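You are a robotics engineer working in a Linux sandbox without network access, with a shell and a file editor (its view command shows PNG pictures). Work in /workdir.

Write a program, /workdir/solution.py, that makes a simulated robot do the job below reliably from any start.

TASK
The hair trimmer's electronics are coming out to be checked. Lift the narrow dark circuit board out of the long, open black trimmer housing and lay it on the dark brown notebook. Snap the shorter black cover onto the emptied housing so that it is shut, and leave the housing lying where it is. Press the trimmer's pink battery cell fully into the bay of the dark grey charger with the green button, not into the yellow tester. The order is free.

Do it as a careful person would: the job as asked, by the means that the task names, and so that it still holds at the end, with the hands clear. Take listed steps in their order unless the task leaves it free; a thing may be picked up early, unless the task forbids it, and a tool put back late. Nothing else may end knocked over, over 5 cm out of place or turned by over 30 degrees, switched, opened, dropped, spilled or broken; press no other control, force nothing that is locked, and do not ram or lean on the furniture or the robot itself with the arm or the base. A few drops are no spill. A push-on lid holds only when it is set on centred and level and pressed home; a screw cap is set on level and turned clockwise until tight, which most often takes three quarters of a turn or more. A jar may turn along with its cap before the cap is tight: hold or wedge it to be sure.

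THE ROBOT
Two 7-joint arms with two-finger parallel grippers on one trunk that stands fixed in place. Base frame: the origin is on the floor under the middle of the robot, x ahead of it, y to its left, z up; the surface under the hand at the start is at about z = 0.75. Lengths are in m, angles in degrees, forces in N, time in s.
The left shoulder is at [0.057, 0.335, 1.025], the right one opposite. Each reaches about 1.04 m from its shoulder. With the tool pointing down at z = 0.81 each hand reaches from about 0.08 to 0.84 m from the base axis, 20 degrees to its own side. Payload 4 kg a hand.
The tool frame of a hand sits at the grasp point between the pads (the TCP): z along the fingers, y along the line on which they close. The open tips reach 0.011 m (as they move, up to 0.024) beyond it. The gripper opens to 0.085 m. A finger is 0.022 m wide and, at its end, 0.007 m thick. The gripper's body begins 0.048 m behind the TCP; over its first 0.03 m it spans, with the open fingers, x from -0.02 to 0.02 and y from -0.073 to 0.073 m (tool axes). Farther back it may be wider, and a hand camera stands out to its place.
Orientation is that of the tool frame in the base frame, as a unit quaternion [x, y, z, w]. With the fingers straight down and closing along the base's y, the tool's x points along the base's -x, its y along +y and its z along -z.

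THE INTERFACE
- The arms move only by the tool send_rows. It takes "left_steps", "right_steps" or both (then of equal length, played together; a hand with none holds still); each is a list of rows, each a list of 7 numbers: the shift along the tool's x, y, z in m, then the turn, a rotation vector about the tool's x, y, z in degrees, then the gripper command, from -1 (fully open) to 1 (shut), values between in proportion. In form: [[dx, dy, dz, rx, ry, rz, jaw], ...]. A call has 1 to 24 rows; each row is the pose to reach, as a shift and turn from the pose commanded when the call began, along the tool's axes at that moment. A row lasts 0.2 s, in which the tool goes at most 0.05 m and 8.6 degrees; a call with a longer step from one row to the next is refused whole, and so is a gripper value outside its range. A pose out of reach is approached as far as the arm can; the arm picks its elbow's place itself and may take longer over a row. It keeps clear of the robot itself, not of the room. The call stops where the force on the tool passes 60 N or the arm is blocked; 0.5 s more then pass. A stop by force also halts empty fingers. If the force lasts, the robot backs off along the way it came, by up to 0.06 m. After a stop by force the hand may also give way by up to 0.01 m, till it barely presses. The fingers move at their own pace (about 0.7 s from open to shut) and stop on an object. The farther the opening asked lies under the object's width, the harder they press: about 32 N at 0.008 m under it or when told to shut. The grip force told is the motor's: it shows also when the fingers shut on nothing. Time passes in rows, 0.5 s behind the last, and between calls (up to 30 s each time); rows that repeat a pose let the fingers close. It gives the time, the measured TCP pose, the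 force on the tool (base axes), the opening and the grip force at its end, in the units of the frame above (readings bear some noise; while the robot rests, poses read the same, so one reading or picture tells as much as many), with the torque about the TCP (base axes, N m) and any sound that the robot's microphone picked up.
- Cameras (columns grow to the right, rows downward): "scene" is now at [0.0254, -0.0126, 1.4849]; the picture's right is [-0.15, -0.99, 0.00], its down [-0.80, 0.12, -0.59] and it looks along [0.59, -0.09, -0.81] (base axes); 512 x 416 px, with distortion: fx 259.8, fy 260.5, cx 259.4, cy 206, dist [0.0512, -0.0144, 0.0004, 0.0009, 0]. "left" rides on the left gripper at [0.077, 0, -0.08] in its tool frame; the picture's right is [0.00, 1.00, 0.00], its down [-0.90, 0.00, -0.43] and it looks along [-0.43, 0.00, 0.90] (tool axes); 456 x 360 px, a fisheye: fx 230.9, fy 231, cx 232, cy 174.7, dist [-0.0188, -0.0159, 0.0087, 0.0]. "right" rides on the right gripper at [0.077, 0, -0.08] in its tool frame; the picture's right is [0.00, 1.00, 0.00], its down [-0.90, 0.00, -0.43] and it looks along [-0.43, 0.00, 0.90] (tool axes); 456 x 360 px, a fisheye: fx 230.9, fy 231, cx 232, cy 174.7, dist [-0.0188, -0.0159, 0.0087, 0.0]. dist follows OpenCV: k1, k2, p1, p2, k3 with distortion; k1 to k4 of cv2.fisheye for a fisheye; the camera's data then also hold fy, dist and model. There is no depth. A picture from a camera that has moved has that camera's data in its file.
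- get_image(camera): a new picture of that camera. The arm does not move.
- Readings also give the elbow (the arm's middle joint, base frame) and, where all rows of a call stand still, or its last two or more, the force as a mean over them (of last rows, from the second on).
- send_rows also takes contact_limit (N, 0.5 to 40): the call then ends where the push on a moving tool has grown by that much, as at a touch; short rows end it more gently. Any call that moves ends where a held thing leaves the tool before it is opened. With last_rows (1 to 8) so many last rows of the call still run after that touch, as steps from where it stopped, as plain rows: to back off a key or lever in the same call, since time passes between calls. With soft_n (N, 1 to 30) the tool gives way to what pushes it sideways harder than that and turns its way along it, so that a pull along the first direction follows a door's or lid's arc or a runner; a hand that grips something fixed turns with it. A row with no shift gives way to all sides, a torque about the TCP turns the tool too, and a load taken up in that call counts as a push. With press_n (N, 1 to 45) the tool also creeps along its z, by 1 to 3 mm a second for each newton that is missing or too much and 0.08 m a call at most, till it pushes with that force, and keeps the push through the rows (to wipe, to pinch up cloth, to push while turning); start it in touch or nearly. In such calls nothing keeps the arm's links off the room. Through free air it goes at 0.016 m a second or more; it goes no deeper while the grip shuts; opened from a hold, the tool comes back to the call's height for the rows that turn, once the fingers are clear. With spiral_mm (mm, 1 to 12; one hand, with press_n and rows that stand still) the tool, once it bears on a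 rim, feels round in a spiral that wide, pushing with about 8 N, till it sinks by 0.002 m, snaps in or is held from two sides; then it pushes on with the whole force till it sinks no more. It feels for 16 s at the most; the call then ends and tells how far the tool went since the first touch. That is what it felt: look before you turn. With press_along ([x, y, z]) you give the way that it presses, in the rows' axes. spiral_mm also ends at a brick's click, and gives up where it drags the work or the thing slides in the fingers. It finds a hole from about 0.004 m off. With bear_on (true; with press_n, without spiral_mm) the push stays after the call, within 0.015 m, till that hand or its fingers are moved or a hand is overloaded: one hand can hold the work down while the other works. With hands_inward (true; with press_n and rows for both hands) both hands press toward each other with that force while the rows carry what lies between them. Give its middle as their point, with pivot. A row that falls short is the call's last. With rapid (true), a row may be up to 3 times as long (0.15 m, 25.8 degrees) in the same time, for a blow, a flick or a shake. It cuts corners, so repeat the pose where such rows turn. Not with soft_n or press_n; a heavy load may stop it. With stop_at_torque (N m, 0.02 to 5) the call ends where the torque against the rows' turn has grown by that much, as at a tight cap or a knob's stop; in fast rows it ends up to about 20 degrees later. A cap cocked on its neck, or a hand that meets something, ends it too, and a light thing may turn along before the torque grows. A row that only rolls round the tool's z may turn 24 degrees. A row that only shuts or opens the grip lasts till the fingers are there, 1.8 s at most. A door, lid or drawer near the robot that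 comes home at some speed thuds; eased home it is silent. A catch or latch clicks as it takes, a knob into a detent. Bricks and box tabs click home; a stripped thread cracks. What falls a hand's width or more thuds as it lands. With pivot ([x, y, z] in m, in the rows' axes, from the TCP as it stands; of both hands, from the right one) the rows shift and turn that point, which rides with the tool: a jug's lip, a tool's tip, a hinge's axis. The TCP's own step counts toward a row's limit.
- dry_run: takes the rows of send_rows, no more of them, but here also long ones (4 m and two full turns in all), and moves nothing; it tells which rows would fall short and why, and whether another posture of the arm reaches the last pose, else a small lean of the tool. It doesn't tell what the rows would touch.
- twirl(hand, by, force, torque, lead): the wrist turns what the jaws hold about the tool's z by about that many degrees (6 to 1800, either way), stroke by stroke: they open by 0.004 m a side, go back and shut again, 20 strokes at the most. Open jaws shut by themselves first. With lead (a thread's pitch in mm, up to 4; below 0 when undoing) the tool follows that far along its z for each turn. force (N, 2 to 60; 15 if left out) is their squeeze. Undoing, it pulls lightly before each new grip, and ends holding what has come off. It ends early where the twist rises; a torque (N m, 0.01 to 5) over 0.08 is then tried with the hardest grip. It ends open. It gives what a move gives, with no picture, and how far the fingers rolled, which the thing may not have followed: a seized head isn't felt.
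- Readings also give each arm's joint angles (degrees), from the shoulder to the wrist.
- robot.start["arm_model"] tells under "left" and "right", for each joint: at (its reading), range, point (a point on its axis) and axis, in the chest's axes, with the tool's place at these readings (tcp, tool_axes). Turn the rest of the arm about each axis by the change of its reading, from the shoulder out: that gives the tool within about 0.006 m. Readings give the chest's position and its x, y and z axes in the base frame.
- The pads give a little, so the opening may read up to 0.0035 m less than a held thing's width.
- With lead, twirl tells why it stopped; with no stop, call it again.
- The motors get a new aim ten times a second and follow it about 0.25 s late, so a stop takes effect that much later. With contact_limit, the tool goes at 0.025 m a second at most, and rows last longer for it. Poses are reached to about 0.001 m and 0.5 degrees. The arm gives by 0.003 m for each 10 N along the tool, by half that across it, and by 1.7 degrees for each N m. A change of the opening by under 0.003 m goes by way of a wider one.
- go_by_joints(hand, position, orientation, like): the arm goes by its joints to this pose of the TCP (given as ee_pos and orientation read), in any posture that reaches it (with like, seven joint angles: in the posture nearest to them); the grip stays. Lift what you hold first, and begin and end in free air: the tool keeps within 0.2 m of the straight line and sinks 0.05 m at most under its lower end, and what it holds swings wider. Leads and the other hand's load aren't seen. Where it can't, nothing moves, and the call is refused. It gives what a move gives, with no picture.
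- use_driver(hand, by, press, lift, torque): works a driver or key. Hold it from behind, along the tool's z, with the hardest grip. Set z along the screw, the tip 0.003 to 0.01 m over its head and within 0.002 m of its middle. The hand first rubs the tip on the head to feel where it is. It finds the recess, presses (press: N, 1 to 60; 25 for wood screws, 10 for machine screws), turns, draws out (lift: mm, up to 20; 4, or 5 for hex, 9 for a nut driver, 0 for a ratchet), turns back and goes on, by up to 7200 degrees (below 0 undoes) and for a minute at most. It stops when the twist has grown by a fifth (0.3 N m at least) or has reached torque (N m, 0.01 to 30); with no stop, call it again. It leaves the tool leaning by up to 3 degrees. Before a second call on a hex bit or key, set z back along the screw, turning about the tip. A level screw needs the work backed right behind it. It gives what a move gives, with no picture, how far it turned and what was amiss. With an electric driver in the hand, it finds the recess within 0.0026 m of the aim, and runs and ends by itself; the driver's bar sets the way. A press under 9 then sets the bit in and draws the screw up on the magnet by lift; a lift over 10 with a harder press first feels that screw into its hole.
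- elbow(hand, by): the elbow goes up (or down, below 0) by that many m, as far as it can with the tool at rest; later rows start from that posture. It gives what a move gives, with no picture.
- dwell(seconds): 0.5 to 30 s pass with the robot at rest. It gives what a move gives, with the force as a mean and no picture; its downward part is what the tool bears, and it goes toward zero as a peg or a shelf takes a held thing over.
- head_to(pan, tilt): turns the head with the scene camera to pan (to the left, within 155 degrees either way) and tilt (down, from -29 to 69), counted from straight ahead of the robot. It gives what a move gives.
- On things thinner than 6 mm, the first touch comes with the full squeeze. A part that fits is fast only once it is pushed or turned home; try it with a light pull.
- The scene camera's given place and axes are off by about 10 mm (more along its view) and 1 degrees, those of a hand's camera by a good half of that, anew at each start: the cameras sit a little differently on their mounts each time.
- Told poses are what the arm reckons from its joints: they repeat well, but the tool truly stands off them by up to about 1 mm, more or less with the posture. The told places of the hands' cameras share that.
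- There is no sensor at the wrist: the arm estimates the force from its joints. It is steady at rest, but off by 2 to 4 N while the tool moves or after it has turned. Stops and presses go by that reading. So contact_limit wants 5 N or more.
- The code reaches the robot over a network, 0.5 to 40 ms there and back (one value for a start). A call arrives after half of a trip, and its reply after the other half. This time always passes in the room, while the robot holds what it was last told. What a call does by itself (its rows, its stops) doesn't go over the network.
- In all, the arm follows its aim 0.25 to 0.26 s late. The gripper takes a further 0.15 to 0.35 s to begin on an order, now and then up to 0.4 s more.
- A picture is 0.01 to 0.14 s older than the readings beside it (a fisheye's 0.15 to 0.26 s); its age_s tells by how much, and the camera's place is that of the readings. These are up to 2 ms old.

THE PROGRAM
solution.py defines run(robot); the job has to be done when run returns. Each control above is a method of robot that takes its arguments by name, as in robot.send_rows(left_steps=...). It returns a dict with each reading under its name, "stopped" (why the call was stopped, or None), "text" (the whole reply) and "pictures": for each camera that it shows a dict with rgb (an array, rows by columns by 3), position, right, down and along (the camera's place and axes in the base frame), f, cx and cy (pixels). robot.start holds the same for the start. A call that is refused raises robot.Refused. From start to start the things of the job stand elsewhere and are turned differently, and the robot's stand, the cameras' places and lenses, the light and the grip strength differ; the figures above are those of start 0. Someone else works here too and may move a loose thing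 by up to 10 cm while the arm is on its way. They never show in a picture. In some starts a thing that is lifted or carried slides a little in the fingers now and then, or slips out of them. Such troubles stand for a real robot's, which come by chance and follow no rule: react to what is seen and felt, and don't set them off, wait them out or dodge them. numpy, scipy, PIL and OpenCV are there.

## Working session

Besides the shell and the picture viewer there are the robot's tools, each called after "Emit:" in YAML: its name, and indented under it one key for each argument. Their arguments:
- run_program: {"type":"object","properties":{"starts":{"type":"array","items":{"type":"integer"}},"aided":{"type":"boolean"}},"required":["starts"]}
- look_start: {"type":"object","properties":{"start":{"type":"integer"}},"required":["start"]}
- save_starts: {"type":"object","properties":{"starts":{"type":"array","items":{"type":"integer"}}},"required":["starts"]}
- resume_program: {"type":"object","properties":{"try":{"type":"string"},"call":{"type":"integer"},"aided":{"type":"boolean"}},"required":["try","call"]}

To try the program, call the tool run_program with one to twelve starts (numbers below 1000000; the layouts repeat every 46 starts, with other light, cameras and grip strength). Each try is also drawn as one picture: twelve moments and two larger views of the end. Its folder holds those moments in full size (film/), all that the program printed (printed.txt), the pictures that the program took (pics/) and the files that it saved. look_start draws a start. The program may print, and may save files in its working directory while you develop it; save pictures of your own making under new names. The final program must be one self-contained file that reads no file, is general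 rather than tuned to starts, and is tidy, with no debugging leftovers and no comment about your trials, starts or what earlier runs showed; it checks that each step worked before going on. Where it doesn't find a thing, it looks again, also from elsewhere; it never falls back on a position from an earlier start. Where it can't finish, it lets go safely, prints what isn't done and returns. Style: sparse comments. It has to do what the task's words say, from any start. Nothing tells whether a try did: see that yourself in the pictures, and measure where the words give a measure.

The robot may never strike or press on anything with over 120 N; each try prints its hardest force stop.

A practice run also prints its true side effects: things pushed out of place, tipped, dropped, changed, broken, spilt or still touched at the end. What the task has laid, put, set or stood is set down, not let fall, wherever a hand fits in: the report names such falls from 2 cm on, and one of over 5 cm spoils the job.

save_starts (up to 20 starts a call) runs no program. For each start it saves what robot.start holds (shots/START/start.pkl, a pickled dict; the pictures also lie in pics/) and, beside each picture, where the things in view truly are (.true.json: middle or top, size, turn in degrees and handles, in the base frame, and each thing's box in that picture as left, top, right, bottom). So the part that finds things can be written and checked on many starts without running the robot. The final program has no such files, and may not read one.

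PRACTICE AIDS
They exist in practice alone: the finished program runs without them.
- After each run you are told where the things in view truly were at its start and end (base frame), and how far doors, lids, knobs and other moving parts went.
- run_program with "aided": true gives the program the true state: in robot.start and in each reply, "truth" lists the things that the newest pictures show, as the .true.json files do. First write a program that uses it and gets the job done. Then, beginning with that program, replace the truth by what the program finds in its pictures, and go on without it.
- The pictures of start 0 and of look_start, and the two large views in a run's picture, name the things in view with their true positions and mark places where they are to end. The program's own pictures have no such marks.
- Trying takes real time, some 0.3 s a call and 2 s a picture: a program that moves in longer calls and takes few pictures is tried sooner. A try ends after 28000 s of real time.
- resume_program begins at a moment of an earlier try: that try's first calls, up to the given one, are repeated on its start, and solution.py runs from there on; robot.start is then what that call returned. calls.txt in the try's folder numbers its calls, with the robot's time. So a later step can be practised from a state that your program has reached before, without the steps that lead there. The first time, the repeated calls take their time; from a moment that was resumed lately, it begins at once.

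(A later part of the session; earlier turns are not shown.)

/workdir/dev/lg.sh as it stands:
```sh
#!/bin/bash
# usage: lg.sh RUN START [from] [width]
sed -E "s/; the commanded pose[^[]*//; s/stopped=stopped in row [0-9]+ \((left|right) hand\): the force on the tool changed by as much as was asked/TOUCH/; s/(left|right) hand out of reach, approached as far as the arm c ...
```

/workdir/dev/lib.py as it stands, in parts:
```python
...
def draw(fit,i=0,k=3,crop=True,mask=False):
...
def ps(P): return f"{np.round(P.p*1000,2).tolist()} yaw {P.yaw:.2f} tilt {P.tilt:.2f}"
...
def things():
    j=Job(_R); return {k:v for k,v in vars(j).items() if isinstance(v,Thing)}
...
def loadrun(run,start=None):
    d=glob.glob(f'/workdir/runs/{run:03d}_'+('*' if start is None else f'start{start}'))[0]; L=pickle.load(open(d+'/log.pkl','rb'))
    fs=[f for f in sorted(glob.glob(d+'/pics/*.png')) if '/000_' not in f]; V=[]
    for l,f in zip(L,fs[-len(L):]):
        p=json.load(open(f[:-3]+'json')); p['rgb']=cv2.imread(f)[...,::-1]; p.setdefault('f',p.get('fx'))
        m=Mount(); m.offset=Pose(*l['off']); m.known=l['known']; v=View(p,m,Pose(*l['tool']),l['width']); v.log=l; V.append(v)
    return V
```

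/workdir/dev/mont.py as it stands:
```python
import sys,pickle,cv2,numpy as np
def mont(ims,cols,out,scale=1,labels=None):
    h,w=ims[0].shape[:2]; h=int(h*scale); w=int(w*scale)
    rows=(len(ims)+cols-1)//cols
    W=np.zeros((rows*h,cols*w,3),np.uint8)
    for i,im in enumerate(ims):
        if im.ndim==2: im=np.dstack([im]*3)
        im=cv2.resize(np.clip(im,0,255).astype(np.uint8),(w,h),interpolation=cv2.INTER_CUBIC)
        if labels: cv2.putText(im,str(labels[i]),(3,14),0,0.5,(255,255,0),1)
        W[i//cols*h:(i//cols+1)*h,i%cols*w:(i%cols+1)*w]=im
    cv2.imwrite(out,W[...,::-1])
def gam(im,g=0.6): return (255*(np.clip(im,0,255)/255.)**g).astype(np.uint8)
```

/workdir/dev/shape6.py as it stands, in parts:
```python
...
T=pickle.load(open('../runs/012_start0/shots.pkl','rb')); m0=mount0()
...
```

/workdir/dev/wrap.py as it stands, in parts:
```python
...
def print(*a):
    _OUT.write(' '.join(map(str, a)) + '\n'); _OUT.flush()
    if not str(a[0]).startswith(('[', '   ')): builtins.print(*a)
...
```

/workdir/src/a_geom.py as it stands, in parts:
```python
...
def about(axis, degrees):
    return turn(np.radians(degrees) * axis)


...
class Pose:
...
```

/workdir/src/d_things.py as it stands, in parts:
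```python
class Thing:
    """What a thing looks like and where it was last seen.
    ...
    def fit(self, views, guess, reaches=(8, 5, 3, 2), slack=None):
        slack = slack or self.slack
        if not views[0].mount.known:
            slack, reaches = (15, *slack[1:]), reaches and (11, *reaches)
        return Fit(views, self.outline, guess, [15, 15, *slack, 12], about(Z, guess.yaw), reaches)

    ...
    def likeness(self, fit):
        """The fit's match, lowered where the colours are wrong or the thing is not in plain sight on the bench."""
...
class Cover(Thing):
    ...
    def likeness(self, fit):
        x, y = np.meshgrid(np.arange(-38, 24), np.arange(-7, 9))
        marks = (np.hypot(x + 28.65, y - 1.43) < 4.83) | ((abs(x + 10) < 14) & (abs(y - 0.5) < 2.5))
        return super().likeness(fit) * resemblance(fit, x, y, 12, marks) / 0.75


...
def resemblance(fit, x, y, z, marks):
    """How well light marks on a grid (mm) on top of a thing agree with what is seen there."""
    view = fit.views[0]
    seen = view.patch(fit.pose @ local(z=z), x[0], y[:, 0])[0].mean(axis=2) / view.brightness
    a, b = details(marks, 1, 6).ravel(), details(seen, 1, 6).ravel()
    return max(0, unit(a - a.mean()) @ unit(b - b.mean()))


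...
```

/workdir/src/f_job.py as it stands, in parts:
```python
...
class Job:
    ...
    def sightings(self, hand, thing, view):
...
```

```bash
cd /workdir && cat src/e_hand.py; cat dev/lib.py; cat dev/sv3.py
```

```text
# ---------------------------------------------------------------- the arms

class Hand:
    OPEN = 0.085
    CLEAR = TABLE + 0.125
    CAMERA = np.array([0.077, 0, -0.08])
    POSTURE = [0, 10, 0, 100, 0, 70, 130]

    def __init__(self, robot, name):
        self.robot, self.name = robot, name
        self.side = 1 if name == "left" else -1
        self.shoulder = np.array([0.057, 0.335 * self.side])
        self.mount, self.opening, self.heard = Mount(), self.OPEN, ""
        self.load = self.grip = self.grip_seen = self.held_width = self.source = None
        self.read(robot.start)
        self.aim = self.pose

    def read(self, reply):
        name = self.name
        self.pose = Pose(reply[name + "_ee_pos"], Rotation.from_quat(reply[name + "_orientation"]).as_matrix())
        self.force, self.width = np.array(reply[name + "_force"]), reply[name + "_grip_width"]
        self.joints, self.stopped = np.array(reply[name + "_joint angles"]), reply.get("stopped")
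        self.heard += "".join(row for row in reply["text"].splitlines() if "heard" in row)

    def bearing(self, point):
        return np.degrees(np.arctan2(point[1] - self.shoulder[1], point[0] - self.shoulder[0]))

    def roll(self, pose):
        """About where the wrist's last joint stands at this pose; it ends at 175 degrees either way."""
        return wrap(160 - self.side * (pose.yaw - self.bearing(pose.p)))

    def yaw_for(self, point, roll):
        return self.bearing(point) + self.side * (160 - roll)

    def distance(self, point):
        return np.linalg.norm(point[:2] - self.shoulder)

    def reaches(self, point):
        return self.distance(point) < 0.76 and point[0] > 0.08

    def send(self, path, touching=False, **options):
        steps = [self.aim.inverse() @ pose for pose in path]
        jaw = float(np.clip(1 - 2 * self.opening / self.OPEN, -1, 1))
        rows = [[*step.p.tolist(), *np.degrees(turn_of(step.R)).tolist(), jaw] for step in steps]
        self.read(self.robot.send_rows(**{self.name + "_steps": rows}, **options))
        self.aim = path[-1]
        shift, angle = self.aim.gap(self.pose)
        if self.stopped or not touching:
            # In free air the readings tell where the arm really aims.
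            share = 1.0 if self.stopped or shift > 0.002 or angle > 1 else 0.35
            error = self.aim.inverse() @ self.pose
            self.aim = self.aim @ Pose(share * error.p, turn(share * turn_of(error.R)))
        if self.load and self.has_lost_load():
            thing, self.load = self.load, None
            held, thing.astray = self.pose @ self.grip, True
            thing.pose = Pose([*held.p[:2], TABLE], about(Z, held.yaw)) @ thing.rest
            raise Trouble(f"the {thing.name} slipped out of the fingers")

    def has_lost_load(self):
        if self.held_width < 0.005:
            return "left the tool" in (self.stopped or "")
        return self.width < self.held_width - 0.0032

    def move(self, goal, step=0.035, touching=False, **options):
        """Goes in a straight line, turning the way round that the wrist allows."""
        start = self.aim
        swing = wrap(self.bearing(goal.p) - self.bearing(start.p))
        spin = wrap(goal.yaw - start.yaw)
        if abs(spin) > 25:
            wanted = swing - self.side * (self.roll(goal) - self.joints[6])
            spin += 360 * round((wanted - spin) / 360)
        lean = turn_of((about(Z, spin) @ start.R).T @ goal.R)
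        count = int(max(start.gap(goal)[0] / step, (abs(spin) + np.degrees(np.linalg.norm(lean))) / 7)) + 1
        path = [Pose(start.p + t * (goal.p - start.p), about(Z, t * spin) @ start.R @ turn(t * lean))
                for t in np.arange(1, count + 1) / count] + [goal]
        for first in range(0, count, 20):
            last = first + 20 >= count
            self.send(path[first:] if last else path[first:first + 20], touching or not last, **options)
            if self.stopped:
                return False
        return True

    def go(self, goal, step=0.035, **options):
        for _ in range(3):
            if not self.move(goal, step, **options) and "force" in self.stopped:
                self.move(self.pose @ local(z=-12))
                raise Blocked(f"the {self.name} hand met something")
            shift, angle = self.pose.gap(goal)
            if shift < 0.002 and angle < 1.2:
                return
        raise OutOfReach(f"the {self.name} hand does not get there")

    def travel(self, goal):
        """Up, across and down; what is held stays low."""
        here, level, step = self.aim, self.CLEAR, 0.035
        if self.load:
            hanging = -(Pose([0, 0, 0], goal.R) @ self.grip)(self.load.corners)[:, 2].min()
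            level, step = TABLE + self.load.carry * MM + hanging, 0.02
        distance = np.linalg.norm((goal.p - here.p)[:2])
        if distance > 0.1 and self.distance(goal.p) < 0.64:
            level = max(level, here.p[2], goal.p[2])
        if distance > 0.015 or here.gap(goal)[1] > 10:
            if here.p[2] < level - 0.002:
                self.move(Pose([*here.p[:2], level], here.R), step)
            if goal.p[2] < level - 0.002:
                self.go(Pose([*goal.p[:2], level], goal.R), step)
        if self.load or goal.p[2] > min(self.CLEAR, self.aim.p[2]) - 0.005:
            self.go(goal, step)
        else:
            self.go(goal, step, contact_limit=10)

    def set_opening(self, opening, touching=False):
        self.opening = opening
        self.send([self.aim] * 3, touching)

    def press(self, goal, force, start=5, early=3):
        """Pushes along the fingers in short steps; tells how far (mm) the tool stays short of the goal."""
        free = self.force
        self.move(goal @ local(z=-start), 0.004, touching=True)
        for depth in np.arange(1.5 - start, 0.55 * force + 12, 1.5):
            self.move(goal @ local(z=depth), touching=True)
            push, short = (free - self.force) @ goal.R[:, 2], -goal.inverse()(self.pose.p)[2] / MM
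            if push > (8 if short > early else 18 if "snap" in self.heard else force) or short < -8:
                break
        self.move(self.aim @ local(z=min(0, 1 - depth - short)), 0.004, touching=True)
        return short

    def withdraw(self, by=30):
        self.go(self.pose @ local(z=-by), 0.01)

    def release(self, opening):
        thing, self.load = self.load, None
        thing.pose, thing.views = self.pose @ self.grip, []
        self.set_opening(opening, touching=True)
        self.withdraw()

    def lay_down(self, goal):
        """Lowers what is held until it touches, and lets go."""
        for limit in (6, 8):
            if not self.move(goal.shifted(-0.025 * Z), 0.003, contact_limit=limit):
                if self.pose.p[2] - goal.p[2] < 0.006:
                    break
        self.release(self.held_width + 0.012)

    def put_back(self):
        """Lays what is held where it was taken from or, failing that, right below."""
        if not self.load:
            return
        place = self.source
        try:
            self.travel(place.shifted(0.017 * Z))
        except OutOfReach:
            place = Pose([*self.aim.p[:2], place.p[2]], self.aim.R)
        self.lay_down(place)

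    def look(self, point, yaw, height, before=0.0, pitch=0.0):
        """A view with the camera at a height above a point, and so far before it; far out, the tool leans."""
        yaw = self.yaw_for(point, np.clip(self.roll(Pose(point, about(Z, yaw))), -150, 150))
        R = about(Z, yaw) @ FINGERS_DOWN.R @ about(Y, pitch)
        offset = height * Z - before * about(Z, yaw)[:, 0] - R @ self.CAMERA
        lean = turn(about(Z, self.bearing(point))[:, 1] * min(0, 0.68 - self.distance(point + offset)) / 0.4)
        if not self.load and self.pose.p[2] > TABLE + 0.06:
            self.opening = self.OPEN
        with contextlib.suppress(Blocked):
            self.travel(Pose(point, lean) @ Pose(offset, R))
        if not self.load and self.width < self.OPEN - 0.003:
            self.set_opening(self.OPEN)
        return self.view()

    def view(self):
        self.send([self.aim], touching=True)
        view = View(self.robot.get_image(camera=self.name)["pictures"][self.name], self.mount, self.pose, self.width)
        if self.load:
            if self.load.play:
                self.measure_grip(view)
            view.hide((self.pose @ self.grip)(self.load.corners))
        return view

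    def measure_grip(self, view):
        """Follows a thing that has slid or turned between the pads."""
        def fit(slide, reaches):
            guess = self.pose @ local(x=slide) @ self.grip
            return Fit([view], self.load.held_outline, guess, self.load.play, self.pose.R, reaches)

        best = fit(0, (3, 2, 2))
        if best.match < 0.8:
            others = [fit(slide, (6, 4, 3, 2)) for slide in range(-20, 21, 4)]
            best = max([best, *others], key=lambda other: other.match + 0.05 * (other is best))
        self.grip_seen = best.match > 0.5
        if self.grip_seen:
            self.grip = self.pose.inverse() @ best.pose

    def park(self):
        point = np.array([0.36, 0.38 * self.side, TABLE + 0.3])
        self.travel(Pose(point, about(Z, self.yaw_for(point, 125)) @ FINGERS_DOWN.R))

    def unwind(self):
        """Leaves a mirrored posture, in which a joint would run out on the way across the bench."""
        if np.abs(self.joints - self.POSTURE)[:6].max() < 110:
            return
        self.park()
        try:
            self.read(self.robot.go_by_joints(hand=self.name, position=self.pose.p.tolist(), like=self.POSTURE,
                                              orientation=Rotation.from_matrix(self.pose.R).as_quat().tolist()))
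        except self.robot.Refused:
            return
        self.aim = self.pose


import sys,glob,pickle,json
sys.path.insert(0,'/workdir/dev')
from mont import *
exec(compile(''.join(open(f).read() for f in sorted(glob.glob('/workdir/src/*.py'))),'sol','exec'))
def save(im,p): cv2.imwrite(p,np.ascontiguousarray(im[...,::-1]))
def mkview(pic,mount): return View(pic,mount,Pose(pic['p'],pic['R']),pic['width'])
def mount0():
    he,D,pts=pickle.load(open('/workdir/dev/cal7.pkl','rb')); m=Mount(); m.offset=Pose(he[:3],turn(he[3:6])); m.known=True; return m
def draw(fit,i=0,k=3,crop=True,mask=False):
    v=fit.views[i]; im=cv2.resize(gam(v.rgb*((0.6+0.4*v.clear[...,None]) if mask else 1),0.55),None,fx=k,fy=k,interpolation=cv2.INTER_CUBIC); t=fit.traces[i]
    if not len(t): return im
    at=v.project(fit.pose(t[:,:3])+fit.shifts[i])
    for a,f,m in zip(at,t,fit.misses[i]):
        cv2.circle(im,tuple(((a+.5)*k*4-2).astype(int)),5,(0,255,0) if abs(m)<f[8] else (255,0,0),-1,cv2.LINE_AA,2)
    if crop:
        c=((at.min(0)+at.max(0))/2*k).astype(int); h=int(np.ptp(at,axis=0).max()*k/2+15*k)
        im=np.pad(im,((h,h),(h,h),(0,0)))[max(c[1],0):max(c[1],0)+2*h,max(c[0],0):max(c[0],0)+2*h]; im=cv2.resize(im,(440,440),interpolation=cv2.INTER_AREA)
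    return im
def ps(P): return f"{np.round(P.p*1000,2).tolist()} yaw {P.yaw:.2f} tilt {P.tilt:.2f}"
class _R:
    start={h+k:v for h in('left','right') for k,v in {'_ee_pos':[0,0,0],'_orientation':[0,1,0,0],'_force':[0,0,0],'_grip_width':.085,'_joint angles':[0]*7}.items()}|{'text':''}
def things():
    j=Job(_R); return {k:v for k,v in vars(j).items() if isinstance(v,Thing)}
TN=dict(housing='trimmer housing',cover='trimmer cover',cell='battery cell',charger='cell charger',notebook='dark notebook',board='circuit board')
def loadrun(run,start=None):
    d=glob.glob(f'/workdir/runs/{run:03d}_'+('*' if start is None else f'start{start}'))[0]; L=pickle.load(open(d+'/log.pkl','rb'))
    fs=[f for f in sorted(glob.glob(d+'/pics/*.png')) if '/000_' not in f]; V=[]
    for l,f in zip(L,fs[-len(L):]):
        p=json.load(open(f[:-3]+'json')); p['rgb']=cv2.imread(f)[...,::-1]; p.setdefault('f',p.get('fx'))
        m=Mount(); m.offset=Pose(*l['off']); m.known=l['known']; v=View(p,m,Pose(*l['tool']),l['width']); v.log=l; V.append(v)
    return V
from lib import *
ims=[];names=[]
for a in sys.argv[1:]:
    r,s,i=a.split(':'); V=loadrun(int(r),int(s)); ims.append(gam(V[int(i)].rgb,0.7)); names.append(a)
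mont(ims,3,'a.png',1.0,names)
```

```bash
cd /workdir/dev && cat > t1042.py <<'EOF'
from lib import *
V=loadrun(61,1042); T=things(); nb=T['notebook']
print(len(V))
true=Pose([.316,-.088,.75],about(Z,-7))
ims=[];names=[]
for i in range(29,42):
    v=V[i]
    f=nb.fit([v],true)
    x, y = np.meshgrid(np.arange(-40, 48, 2), np.arange(26, 68, 2))
    label = (abs(x - 7.2) < 30.3) & (abs(y - 44.3) < 10.3)
    S=nb.sightings(v)
    print(i, 'true-fit', ps(f.pose), 'match %.2f'%f.match, 'base %.2f'%Thing.likeness(nb,f), 'res %.2f'%resemblance(f,x,y,11,label), '| best %.2f'%S[0][0], ps(S[0][1]))
    ims.append(draw(f,crop=False,k=1)); names.append(str(i))
mont(ims[:12],4,'a.png',1.0,names)
EOF
python t1042.py; cd ..; dev/lg.sh 061 1042 1 | head -12
```

```text
66
29 true-fit [316.51, -91.23, 747.0] yaw -6.36 tilt 0.01 match 0.80 base 0.00 res 0.97 | best 0.11 [481.6, -10.27, 756.62] yaw -96.40 tilt 0.01
30 true-fit [316.83, -88.77, 750.27] yaw -6.82 tilt 0.03 match 0.71 base 0.71 res 0.95 | best 0.71 [316.84, -88.77, 750.27] yaw -6.82 tilt 0.03
31 true-fit [316.0, -88.0, 750.0] yaw -7.00 tilt 0.00 match 0.00 base 0.00 res 0.00 | best 0.16 [650.32, -105.68, 749.49] yaw 0.75 tilt 0.00
32 true-fit [319.34, -88.03, 750.76] yaw -6.55 tilt 0.03 match 0.78 base 0.78 res 0.96 | best 0.78 [319.35, -88.03, 750.77] yaw -6.54 tilt 0.03
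33 true-fit [313.49, -88.19, 749.98] yaw -6.48 tilt 0.00 match 1.00 base 0.00 res 0.19 | best 0.28 [739.07, -656.72, 750.69] yaw 55.07 tilt 0.01
34 true-fit [317.95, -90.25, 750.66] yaw -6.71 tilt 0.00 match 1.00 base 0.00 res 0.00 | best 0.33 [637.97, -21.67, 753.94] yaw -89.48 tilt 0.00
35 true-fit [317.07, -87.35, 751.2] yaw -6.61 tilt 0.03 match 0.74 base 0.74 res 0.94 | best 0.06 [290.89, -104.1, 757.46] yaw -96.73 tilt 0.02
36 true-fit [316.7, -88.57, 750.14] yaw -6.65 tilt 0.01 match 0.71 base 0.71 res 0.94 | best 0.71 [316.71, -88.57, 750.15] yaw -6.65 tilt 0.01
37 true-fit [316.0, -88.0, 750.0] yaw -7.00 tilt 0.00 match 0.00 base 0.00 res 0.00 | best 0.16 [650.68, -104.12, 749.46] yaw 0.76 tilt 0.00
38 true-fit [319.59, -88.71, 749.86] yaw -6.65 tilt 0.02 match 0.80 base 0.80 res 0.96 | best 0.80 [319.59, -88.69, 749.88] yaw -6.64 tilt 0.02
39 true-fit [313.16, -88.32, 749.97] yaw -6.49 tilt 0.00 match 1.00 base 0.00 res 0.19 | best 0.29 [662.04, -280.14, 748.18] yaw 98.40 tilt 0.00
40 true-fit [317.65, -90.07, 750.03] yaw -6.70 tilt 0.00 match 1.00 base 0.00 res 0.00 | best 0.40 [636.88, -21.65, 754.75] yaw -89.22 tilt 0.01
41 true-fit [316.93, -87.23, 751.05] yaw -6.60 tilt 0.02 match 0.74 base 0.74 res 0.94 | best 0.49 [458.04, -0.95, 749.19] yaw 1.98 tilt 0.01
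[4 v-1] unwind left [33.4, 25.4, 63.2, 86.2, -22.4, 82.3, -149.4]
[12 v1] confirm housing True from (423.0 3.8 747.9) y90.5 t0.0 -> (420.6 0.7 746.7) y90.4 t0.0 [1.0, 0.88, 0.66]
[40 v7] calibrate left (2.5 -0.9 -4.5) r[-0.2, -0.4, 0.6] housing (419.1 1.9 750.9) y90.1 t0.1 m[0.93, 0.86, 0.84, 0.95, 0.89, 0.96] sh0.56 sw-0.22
[51 v10] confirm charger True from (624.3 342.1 777.4) y173.8 t0.9 -> (623.1 341.6 776.6) y173.8 t0.6 [0.94, 0.63, 0.58]
[59 v12]    settle charger (622.4 341.5 776.1) y173.8 t0.9 m[0.95, 0.98] sh0.48
[63 v13] confirm cell True from (528.4 267.7 760.0) y48.2 t0.0 -> (526.4 266.2 759.6) y48.1 t0.1 [1.0, 1.0, 0.41]
[75 v15]    settle cell (526.0 266.2 759.4) y48.1 t0.5 m[1.0, 1.0] sh0.43
[80 v16]    settle cell (526.1 266.0 759.7) y48.1 t1.0 m[1.0, 1.0, 1.0] sh0.76
[84 v16] pick cell w0.0136 j [24.0, 41.0, 23.0, 102.0, -22.0, 41.0, 143.0]
[88 v17]    grip cell (1.1 -0.4 20.5) r[-0.3, 0.1, 0.0] m0.98 w0.0136
[88 v17]    settle charger (622.5 341.3 776.1) y173.8 t0.9 m[0.95, 0.98, 0.99] sh0.56
[91 v18]    grip cell (0.9 -0.5 20.6) r[-0.3, -0.1, -0.0] m0.98 w0.0136
```

View /workdir/dev/a.png

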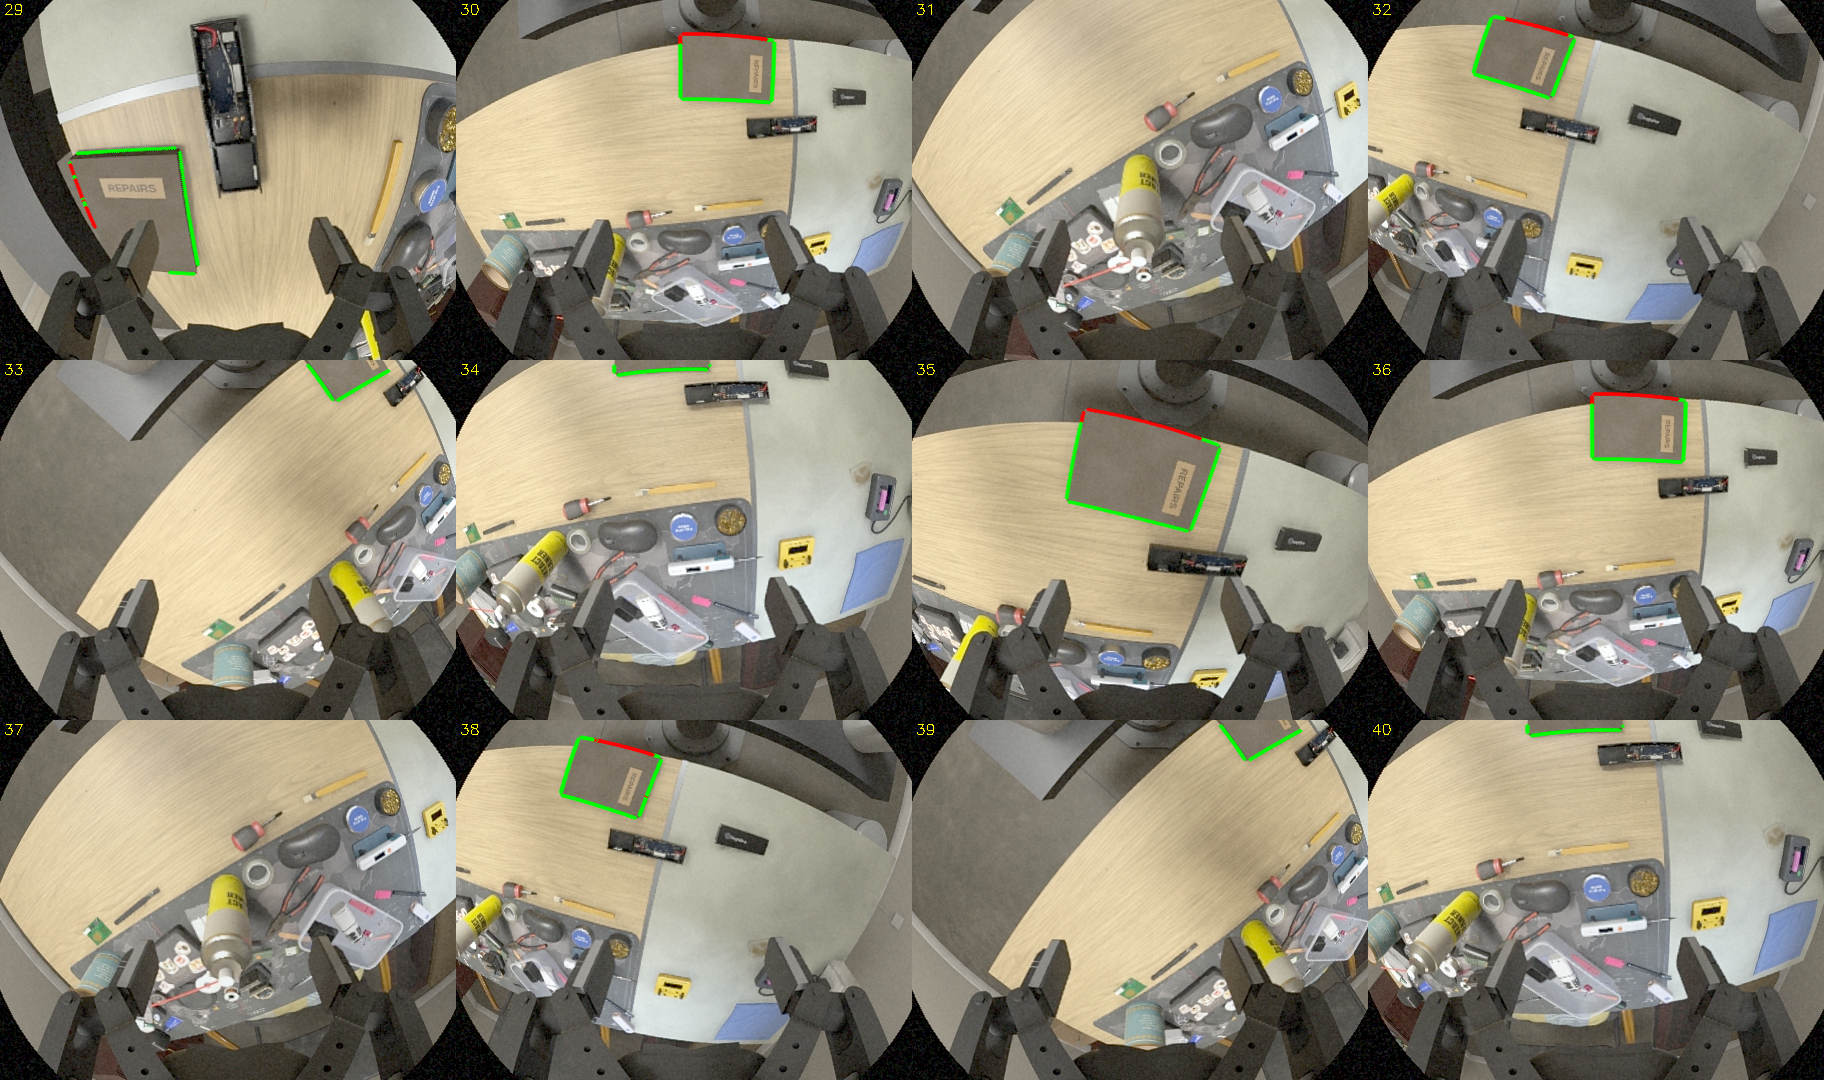

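```bash
cd /workdir && cat src/c_fit.py; ls runs/060_start1041/pics | grep png | tr '\n' ' '; cat runs/060_start1041/printed.txt
```

```text
# ---------------------------------------------------------------- fitting outlines to pictures

def trace(view, pose, model, reach):
    """Looks for each edge of the model within reach (pixels) of where the pose puts it."""
    eye = pose.inverse()(view.camera.p)
    steps = np.arange(-reach - 3, reach + 6.01, 0.5)
    found = [np.zeros((0, 10))]
    for number, edge in enumerate(model(eye) if callable(model) else model):
        at = view.project(pose(edge.points))
        keep = edge.visible(eye) & (view.sample(view.clear, at[None])[0] > 0.99)
        if not keep.any():
            continue
        points, at = edge.points[keep], at[keep]
        along = unit(view.project(pose(points + 1e-4 * edge.along[keep])) - at)
        normal = along[:, ::-1] * [1, -1]
        outward = view.project(pose(points + 1e-4 * edge.outward[keep])) - at
        normal *= np.sign(np.sum(normal * outward, axis=1))[:, None]
        probes = at[:, None] + steps[:, None] * normal[:, None]
        profile = sum(view.sample(view.layers[edge.layer], probes + s * along[:, None]) for s in (-1, 0, 1)) / 3
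        profile = cv2.GaussianBlur(profile, (7, 1), 1.0)
        fall = np.roll(profile, 1, 1) - np.roll(profile, -1, 1)
        peak = (fall >= np.roll(fall, 1, 1)) & (fall > np.roll(fall, -1, 1)) & (np.abs(steps) <= reach)
        score = fall * peak * np.exp(-0.5 * (steps / reach) ** 2)
        if edge.layer == "dark":
            score /= 20 - profile
        rows, best = np.arange(len(points)), np.clip(score.argmax(axis=1), 5, len(steps) - 12)
        a, b, c = (fall[rows, best + k] for k in (-1, 0, 1))
        offset = steps[best] + np.clip(0.25 * (a - c) / np.minimum(a - 2 * b + c, -1e-6), -0.5, 0.5)
        sharp = (b > 3) & (score.max(axis=1) > 0)
        # Edges on the ground blur into the shadow.
        weight = sharp * np.clip((b - 2) / 6, 0, 1) * (0.1 if edge.shown == "lower" else 1)
        leeway = sharp * (2.0 if edge.shown == "lower" else 0.9)
        if edge.layer == "dark":
            # A gleaming rim makes a double step, whose darker half lies inside the true outline.
            inner, near, far = (profile[rows, best + k] for k in (-5, 5, 11))
            weight *= 0.15 + 0.85 * np.exp(-((near - far) / (0.25 * np.abs(inner - near) + 3)) ** 2)
        found.append(np.c_[points, at + offset[:, None] * normal, normal, weight, leeway, np.full(len(b), number)])
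    return np.vstack(found)


class Fit:
    """Pose of a thing from one or more views.

    spread: how far the pose may leave the guess, in mm and degrees along and about the axes of frame.
    """

    def __init__(self, views, model, guess, spread, frame=None, reaches=(8, 5, 3, 2)):
        self.views, self.model, self.guess = views, model, guess
        self.frame = np.eye(3) if frame is None else frame
        self.spread = np.r_[np.array(spread[:3]) * MM, np.radians(spread[3:])] + 1e-7
        self.pose, self.swell = guess, 0.0
        self.shifts = np.zeros((len(views), 3))
        self.refine(reaches)

    def refine(self, reaches, calibrate=False):
        for reach in reaches:
            self.traces = [trace(view, self.pose.shifted(shift), self.model, reach)
                           for view, shift in zip(self.views, self.shifts)]
            self.solve([max(0.35, reach * k) for k in (0.5, 0.3, 0.2, 0.15)], calibrate)

    def solve(self, scales, calibrate=False):
        # Unknowns: the pose, the camera's mount, a swelling of all outlines, and a small shift of each view.
        count, mount = len(self.views), self.views[0].mount
        loose = np.r_[[0.008] * 3, [0.02] * 3] if calibrate else np.full(6, 1e-8)
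        spread = np.r_[self.spread, loose, 0.15, np.full(3 * count, 0.5 * MM if count > 1 else 1e-8)]
        for scale in scales:
            now = np.r_[(self.pose.p - self.guess.p) @ self.frame, turn_of(self.pose.R @ self.guess.R.T) @ self.frame,
                        mount.offset.p * calibrate, turn_of(mount.offset.R) * calibrate, self.swell,
                        self.shifts.ravel()]
            normal, gradient = np.eye(len(now)), now / spread
            self.misses = []
            for i, (view, found) in enumerate(zip(self.views, self.traces)):
                camera, arms = view.camera, found[:, :3] @ self.pose.R.T
                seen = camera.inverse()(arms + self.pose.p + self.shifts[i])
                at = view.pixels(seen)
                miss = np.sum((at - found[:, 3:5]) * found[:, 5:7], axis=1) + self.swell
                slope = np.stack([np.sum((view.pixels(seen + 1e-6 * axis) - at) * found[:, 5:7], axis=1) * 1e6
                                  for axis in np.eye(3)], axis=1)
                push = slope @ camera.R.T
                rows = np.zeros((len(found), len(now)))
                rows[:, :13] = np.c_[push @ self.frame, np.cross(arms, push) @ self.frame, -slope @ mount.offset.R.T,
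                                     np.cross(slope, seen) @ mount.offset.R.T, np.ones(len(found))]
                rows[:, 13 + 3 * i:16 + 3 * i] = push
                rows *= spread
                weight = found[:, 7] / (1 + (miss / scale) ** 2) ** 2 / scale ** 2
                normal += rows.T @ (rows * weight[:, None])
                gradient = gradient + rows.T @ (weight * miss)
                self.misses.append(miss)
            step = -np.linalg.solve(normal, gradient) * spread
            self.pose = Pose(self.pose.p + self.frame @ step[:3], turn(self.frame @ step[3:6]) @ self.pose.R)
            if calibrate:
                mount.offset = Pose(mount.offset.p + step[6:9], turn(step[9:12]) @ mount.offset.R)
            self.swell += step[12]
            self.shifts += step[13:].reshape(-1, 3)

    @property
    def matches(self):
        """For each view, how much of the edges in sight was found in its place."""
        shares = []
        for found, miss in zip(self.traces, self.misses):
            edge = found[:, 9].astype(int)
            weight = np.bincount(edge)[edge] ** -0.5
            shares.append(np.sum(weight * (np.abs(miss) < found[:, 8])) / max(weight.sum(), 9))
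        return np.array(shares)

    @property
    def match(self):
        return self.matches.mean()


000_left.png 000_right.png 000_scene.png 011_left.png 016_left.png 020_left.png 026_left.png 033_left.png 037_left.png 042_left.png 049_left.png 054_left.png 058_left.png 062_left.png 067_left.png 072_left.png 077_left.png 085_left.png 092_left.png 098_left.png 103_left.png 108_left.png 113_left.png 120_left.png 127_left.png 134_left.png 144_left.png 148_left.png 167_left.png 171_left.png 198_left.png 203_left.png 209_right.png 213_right.png 218_right.png 224_right.png 228_right.png 232_right.png 238_right.png 243_right.png 246_right.png 250_right.png 257_right.png 263_right.png 269_right.png 281_right.png 285_right.png 289_right.png 292_right.png 296_right.png 300_right.png 303_right.png 306_right.png 309_right.png 313_right.png 317_right.png 324_right.png 330_right.png 335_right.png 344_right.png 351_right.png 354_right.png 361_left.png 366_left.png 372_left.png 378_left.png 384_left.png 391_left.png 396_left.png 404_left.png 425_left.png 431_left.png Setback: the cell does not look the same from all sides.
Setback: the board slipped out of the fingers.
All three steps are done.
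```

```bash
cd /workdir && cat src/a_geom.py src/b_vision.py; cat dev/mont.py
```

```text
"""Board onto the notebook, cover onto the housing, cell into the charger."""
import contextlib
import itertools

import cv2
import numpy as np
from scipy.spatial.transform import Rotation

MM = 0.001
TABLE = 0.75
X, Y, Z = np.eye(3)


class Trouble(Exception):
    """A step did not work out; it may be tried again."""


class OutOfReach(Trouble):
    """The arm does not get to a pose."""


class Blocked(OutOfReach):
    """The hand has met something on its way."""


# ---------------------------------------------------------------- geometry

def turn(vector):
    return Rotation.from_rotvec(vector).as_matrix()


def about(axis, degrees):
    return turn(np.radians(degrees) * axis)


def turn_of(matrix):
    return Rotation.from_matrix(matrix).as_rotvec()


def unit(v):
    return v / (np.linalg.norm(v, axis=-1, keepdims=True) + 1e-12)


def wrap(degrees):
    return (degrees + 180) % 360 - 180


class Pose:
    def __init__(self, p, R=np.eye(3)):
        self.p, self.R = np.array(p, float), np.array(R, float)

    def __matmul__(self, other):
        return Pose(self(other.p), self.R @ other.R)

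    def __call__(self, points):
        return np.asarray(points) @ self.R.T + self.p

    def inverse(self):
        return Pose(-self.p @ self.R, self.R.T)

    def shifted(self, by):
        return Pose(self.p + by, self.R)

    def gap(self, other):
        """Distance (m) and angle (degrees) to another pose."""
        return np.linalg.norm(self.p - other.p), np.degrees(np.linalg.norm(turn_of(self.R.T @ other.R)))

    @property
    def yaw(self):
        R = self.R
        if R[2, 2] < 0:
            R = R * [-1, 1, -1]
        return np.degrees(np.arctan2(R[1, 0] - R[0, 1], R[0, 0] + R[1, 1]))

    @property
    def tilt(self):
        return np.degrees(np.arccos(min(1, abs(self.R[2, 2]))))


def local(x=0, y=0, z=0, yaw=0, pitch=0, roll=0):
    """A pose given in mm and degrees."""
    return Pose(np.array([x, y, z]) * MM, about(Z, yaw) @ about(Y, pitch) @ about(X, roll))


FINGERS_DOWN = Pose([0, 0, 0], np.diag([-1, 1, -1]))


def tip_reach(width):
    """How far the finger tips stand beyond the TCP at this opening."""
    sine = 0.643 - (0.085 - width) / 0.114
    return 0.011 + 0.057 * (np.sqrt(1 - sine ** 2) - 0.766)


# ---------------------------------------------------------------- pictures

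class Mount:
    """How a hand camera really sits, against what the robot tells."""

    def __init__(self):
        self.offset = Pose([0, 0, 0])
        self.known = False


def layers_of(rgb):
    red, green, blue = rgb.transpose(2, 0, 1)
    grey = 0.3 * red + 0.5 * green + 0.2 * blue
    return {"dark": -np.maximum(grey, 0.95 * blue), "light": grey, "pink": np.maximum((red + blue) / 2 - green, -15),
            "green": green - (red + blue) / 2, "warm": red - blue}


def details(grey, fine, coarse):
    """What stands out between two scales (pixels), alike in light and shade."""
    grey = np.log(np.float32(grey) + 0.1)
    return cv2.GaussianBlur(grey, (0, 0), fine) - cv2.GaussianBlur(grey, (0, 0), coarse)


class View:
    def __init__(self, picture, mount, tool, opening):
        self.rgb = picture["rgb"].astype(np.float32)
        self.layers = layers_of(self.rgb)
        self.mount, self.tool, self.opening = mount, tool, opening
        u, _, vt = np.linalg.svd(np.array([picture["right"], picture["down"], picture["along"]], float).T)
        self.told = Pose(picture["position"], u @ vt)
        self.focal = np.array([picture["f"], picture.get("fy", picture["f"])])
        self.centre = np.array([picture["cx"], picture["cy"]])
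        self.lens = np.append(np.asarray(picture["dist"])[3::-1], 1)
        self.clear = self.clear_of_fingers()
        self.brightness = np.percentile(self.layers["light"][self.clear > 0], 75) + 1

    @property
    def camera(self):
        return self.told @ self.mount.offset

    def pixels(self, seen):
        radius = np.hypot(seen[..., 0], seen[..., 1]) + 1e-12
        angle = np.arctan2(radius, seen[..., 2])
        scale = angle * np.polyval(self.lens, np.minimum(angle, 1.3) ** 2) / radius
        return seen[..., :2] * scale[..., None] * self.focal + self.centre

    def project(self, points):
        return self.pixels(self.camera.inverse()(points))

    def clear_of_fingers(self):
        mask = np.zeros(self.rgb.shape[:2], np.uint8)
        cv2.circle(mask, tuple(int(c) for c in self.centre), int(self.focal[0]), 1, -1)
        mask[:3] = mask[-25:] = mask[:, :3] = mask[:, -3:] = 0
        inner, tip = self.opening / 2 / MM, tip_reach(self.opening) / MM
        pad = [(11.5, inner, tip), (11.5, inner + 8, tip), (7.5, inner + 15, tip - 8),
               (11.5, inner, tip - 38), (7.5, inner + 15, tip - 38)]
        links = [(20, inner + 3, tip - 40), (20, inner + 16, tip - 38), (14, inner + 34, tip - 46),
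                 (20, 10, -58), (14, 65, -58)]
        for part in (pad, links):
            for side in (1, -1):
                corners = np.array([(s * x, side * y, z) for x, y, z in part for s in (1, -1)]) * MM
                outline = cv2.convexHull(self.project(self.tool(corners)).astype(np.int32))
                cv2.fillConvexPoly(mask, outline, 0)
        size = 5 if self.mount.known else 31
        return cv2.erode(mask, np.ones((size, size), np.uint8)).astype(np.float32)

    def hide(self, corners):
        outline = cv2.convexHull(self.project(corners).astype(np.int32))
        cv2.fillConvexPoly(self.clear, outline, 0)
        cv2.polylines(self.clear, [outline], True, 0, 7)

    def sample(self, image, pixels):
        pixels = pixels.astype(np.float32)
        return cv2.remap(image, pixels[..., 0], pixels[..., 1], cv2.INTER_LINEAR)

    def patch(self, pose, xs, ys):
        """Colours, and whether they are in sight, on a grid (mm) in the xy plane of pose."""
        grid = np.stack([*np.meshgrid(xs, ys), np.zeros((len(ys), len(xs)))], -1) * MM
        pixels = self.project(pose(grid))
        return self.sample(self.rgb, pixels), self.sample(self.clear, pixels) > 0.99


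# ---------------------------------------------------------------- outlines of the things (mm)

class Edge:
    """Points of an outline, with the thing to their left; layer is what is high on the thing's side."""

    def __init__(self, points, layer="dark", shown=None, outward=None):
        points = np.asarray(points, float)
        self.points, self.layer, self.shown = points * MM, layer, shown
        self.along = unit(np.gradient(points, axis=0))
        self.outward = np.cross(self.along, Z) if outward is None else np.broadcast_to(outward, points.shape)

    def visible(self, eye):
        # A wall's upper edge stands against the ground when seen from behind, its lower edge from the front.
        facing = np.sum(unit(eye - self.points) * self.outward, axis=1)
        return {None: facing < 2, "upper": facing < 0.03, "lower": facing > 0.12}[self.shown]


def line(start, end, step=2.0, **options):
    count = max(3, int(np.linalg.norm(np.subtract(end, start)) / step) + 1)
    return Edge(np.linspace(start, end, count), **options)


def circle(x, y, z, radius, count=20, gap=0.3, **options):
    a = np.linspace(gap, 2 * np.pi - gap, count)
    return Edge(np.c_[x + radius * np.cos(a), y + radius * np.sin(a), np.full(count, z)], **options)


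def rectangle(x0, x1, y0, y1, z, corner=1.0, **options):
    points = np.array([(x0, y0, z), (x1, y0, z), (x1, y1, z), (x0, y1, z)], float)
    return [line(a + corner * unit(b - a), b - corner * unit(b - a), **options)
            for a, b in zip(points, np.roll(points, -1, axis=0))]


def flank(x0, x1, half_width, z, **options):
    """One of a thing's long sides: the right one if x0 < x1."""
    x = np.linspace(x0, x1, int(abs(x1 - x0) / 2.5))
    return Edge(np.c_[x, np.sign(x0 - x1) * np.polyval(half_width, x), np.full(len(x), z)], **options)


def red_wire(start, end):
    aside = 1.05 * np.cross(unit(np.subtract(end, start)), Z)
    return [line(start + aside, end + aside, 1.5, layer="pink"), line(end - aside, start - aside, 1.5, layer="pink")]


def cell_outline(eye):
    facing, edges = np.arctan2(eye[2], eye[1]), []
    for side in (1, -1):
        a = facing + side * np.arccos(min(1, 7 * MM / np.hypot(eye[1], eye[2])))
        out = np.array([0, np.cos(a), np.sin(a)])
        edges.append(line(6.8 * out - 19 * X, 6.8 * out + 19 * X, layer="pink", outward=out))
        # The sleeve ends at the outline, or at the metal where the end face is in sight.
        a, radius = facing + np.linspace(-1, 1, 10), 5.4 if side * eye[0] > 22 * MM else 6.6
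        edges.append(Edge(np.c_[np.full(10, side * 21.15), radius * np.cos(a), radius * np.sin(a)], "pink",
                          outward=side * X))
    return edges


def charger_back(eye):
    # Seen at a slant, a far rim is hidden by its bevel.
    return [rim if (rim.points[0] - eye) @ rim.outward[0] < 0.45 * eye[2] else bevel
            for rim, bevel in zip(CHARGER_RIM, CHARGER_BEVEL)]


HOUSING_WIDTH, COVER_WIDTH = (-4e-5, -0.0255, 16.13), (2.4e-5, -0.0193, 15.5)
HOUSING_OUTLINE = [flank(-63, -19, HOUSING_WIDTH, 14, shown="upper"), flank(24, 63, HOUSING_WIDTH, 14, shown="upper"),
                   flank(63, -63, HOUSING_WIDTH, 14, shown="upper"),
                   line((66, -12, 14), (66, 12, 14), shown="upper"),
                   line((-66, 11, 6.2), (-66, -11, 6.2), shown="upper"),
                   *rectangle(-66, 66, -13.8, 13.8, 0.5, 4, shown="lower")]
COVER_MARKS = [circle(-28.65, 1.43, 12.5, 4.83, gap=0.9, layer="light"),
               *rectangle(-23, 4, -2.3, 3.3, 12, layer="light")[:3]]
COVER_OUTLINE = [flank(-42, 41, COVER_WIDTH, 7.85, shown="upper"), flank(41, -42, COVER_WIDTH, 7.85, shown="upper"),
                 line((44, -10, 10.7), (44, 10, 10.7), shown="upper"), COVER_MARKS[0]]
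COVER_REST = [line((-43.6, 11, 11.2), (-43.6, -11, 11.2), shown="upper"),
              *rectangle(-43.4, 43.4, -14.3, 14.3, -1.3, 4, shown="lower")]
CHARGER_RIM = rectangle(-51.45, 51.45, -37.44, 37.44, -2.07, 9, shown="upper")
CHARGER_BEVEL = rectangle(-49.7, 49.7, -35.8, 35.8, 1.6, 7, shown="upper")
CHARGER_OUTLINE = [*rectangle(-9.86, 33.89, -21, -3.3, 0), circle(-30.05, -12.2, 1.47, 6, layer="green"), *CHARGER_RIM]
NOTEBOOK_OUTLINE = [*rectangle(-52.5, 52.5, -74, 74, 11, 4, shown="upper"),
                    *rectangle(-52.5, 52.5, -74, 74, 0, 4, shown="lower")]
BOARD_OUTLINE = [*rectangle(-9.4, 9.9, -12.4, -7.7, 3.8, layer="light"),
                 *rectangle(26, 33.2, -11.6, -4.4, 4, layer="light"),
                 circle(-29.7, -4.6, 1.3, 1.6, 6, layer="warm"), circle(-29.7, -9.8, 1.3, 1.6, 6, layer="warm"),
                 *red_wire((-37, -3.15, 4), (-32, -4.4, 3)), *red_wire((27, 1.4, 9.2), (32, 0.2, 9.2)),
                 *red_wire((35.5, 3, 13.1), (38.8, 8, 13.1))]
BOARD_BACK = rectangle(-35.4, 35.4, -11.6, 11.6, 0)


import sys,pickle,cv2,numpy as np
def mont(ims,cols,out,scale=1,labels=None):
    h,w=ims[0].shape[:2]; h=int(h*scale); w=int(w*scale)
    rows=(len(ims)+cols-1)//cols
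    W=np.zeros((rows*h,cols*w,3),np.uint8)
    for i,im in enumerate(ims):
        if im.ndim==2: im=np.dstack([im]*3)
        im=cv2.resize(np.clip(im,0,255).astype(np.uint8),(w,h),interpolation=cv2.INTER_CUBIC)
        if labels: cv2.putText(im,str(labels[i]),(3,14),0,0.5,(255,255,0),1)
        W[i//cols*h:(i//cols+1)*h,i%cols*w:(i%cols+1)*w]=im
    cv2.imwrite(out,W[...,::-1])
def gam(im,g=0.6): return (255*(np.clip(im,0,255)/255.)**g).astype(np.uint8)
```

```bash
cd /workdir/dev && cat > t1041.py <<'EOF'
from lib import *
d='/workdir/runs/060_start1041/pics/'
N='062 067 072 077 085 092 098 103 108 113 120 127 134 144 148 167'.split()
mont([gam(cv2.imread(d+n+'_left.png')[...,::-1],0.7) for n in N],4,'a.png',1.0,N)
EOF
python t1041.py; cd ..; dev/lg.sh 061 1041 | head -30
```

```text
[52 v10] confirm charger True from (605.0 362.5 776.7) y-14.9 t0.5 -> (606.4 361.6 776.6) y-14.9 t0.8 [0.9, 0.53, 0.37]
[60 v12]    settle charger (607.1 361.7 776.2) y-15.0 t0.6 m[0.96, 0.92] sh0.38
[64 v13] confirm cell True from (328.9 239.2 759.6) y129.6 t0.1 -> (330.9 241.5 759.1) y129.8 t0.0 [1.0, 1.0, 0.45]
[76 v15]    settle cell (332.0 240.3 759.0) y129.7 t1.3 m[0.78, 0.99] sh0.98
[81 v16]    settle cell (331.6 239.8 758.7) y-50.2 t1.3 m[0.47, 0.97, 0.88] sh0.53
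[85 v16] pick cell w0.014 j [38.0, 28.0, 28.0, 135.0, -34.0, 25.0, 69.0]
[89 v17]    grip cell (0.2 0.3 20.6) r[0.7, -0.2, -179.8] m1.00 w0.014
[89 v17]    settle charger (607.3 361.4 776.1) y-14.9 t0.6 m[0.96, 0.92, 0.95] sh0.63
[92 v18]    grip cell (0.1 0.4 20.6) r[0.5, -0.2, -179.8] m1.00 w0.014
[92 v18]    settle charger (607.3 361.2 776.1) y-14.9 t0.6 m[0.96, 0.92, 0.95, 0.94] sh0.64
[108 v18] press short 1.3 heard ''  815.0:1 813.6:3 813.5:5 809.2:-1 809.3:2 807.8:2 805.6:1 805.1:3 805.1:5 805.0:7 804.9:10 804.9:12 804.9:14 804.8:17
[110 v19]    grip cell (0.3 0.3 20.4) r[0.8, -0.2, -179.7] m1.00 w0.014
[114 v20]    settle charger (606.3 361.6 776.2) y-14.6 t0.7 m[0.93] sh0.00
[132 v20] press short -2.4 heard ''  820.8:-2 818.6:-2 817.7:-2 815.4:-0 814.4:-0 813.3:1 812.0:2 811.9:4 811.8:6 811.6:8 811.9:10 811.8:14 811.8:15 811.7:19
[142 v22]    settle charger (605.8 362.6 776.4) y-14.8 t0.9 m[0.91, 0.94] sh0.54
[142 v22]    settle cell (610.1 378.9 782.7) y-14.7 t0.9 m[1.0, 1.0] sh0.38
   misfit cell 0.2 0.4 (-0.0 -0.1 -0.4) r[-0.0, -0.1, 0.1]
[144 v22] unwind right [-21.2, 0.5, -11.6, 105.3, 0.1, 74.1, 146.2]
[148 v23] confirm housing True from (370.0 1.2 750.7) y91.4 t0.0 -> (368.2 2.6 755.2) y90.1 t0.0 [0.98, 0.98, 0.87]
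[174 v29] calibrate right (-1.2 -0.5 6.5) r[0.1, 0.1, -0.2] housing (370.4 2.0 749.7) y90.7 t0.1 m[0.95, 0.77, 0.8, 1.0, 0.88, 0.75] sh0.36 sw-0.14
[181 v31] confirm notebook True from (295.0 -180.0 749.5) y114.5 t0.0 -> (294.6 -179.2 750.8) y114.5 t0.0 [0.88, 0.56, 0.22]
[185 v32] confirm board True from (370.1 26.5 751.8) y90.7 t0.1 -> (369.7 26.5 752.8) y90.5 t0.4 [0.76, 0.75, 0.31]
[197 v34]    settle board (370.2 26.6 752.6) y91.0 t0.2 m[0.97, 0.93] sh0.31
[202 v35]    settle board (370.0 26.6 752.8) y91.0 t0.1 m[0.95, 0.94, 0.77] sh0.45
[206 v35] pick board w0.0476 j [44.0, 40.0, -8.0, 100.0, 8.0, 41.0, 125.0]
[210 v36]    grip board (0.3 1.2 31.9) r[-5.1, -5.1, 90.0] m0.80 w0.0476
[210 v36]    settle notebook (294.4 -179.1 751.2) y114.4 t0.1 m[0.88, 0.86] sh0.25
[211 v36]    right TOUCH[] at (294.4 -179.8 795.5) y-1.9 t1.8 j [24.0, 27.0, -10.0, 135.0, 10.0, 21.0, 136.0]
[213 v36] lay_down goal (298.1 -180.5 793.8) y-1.9 t6.4
[217 v37] confirm notebook True from (294.4 -179.1 751.2) y114.4 t0.1 -> (294.3 -179.5 750.4) y114.4 t0.0 [0.88, 0.88, 0.55]
```

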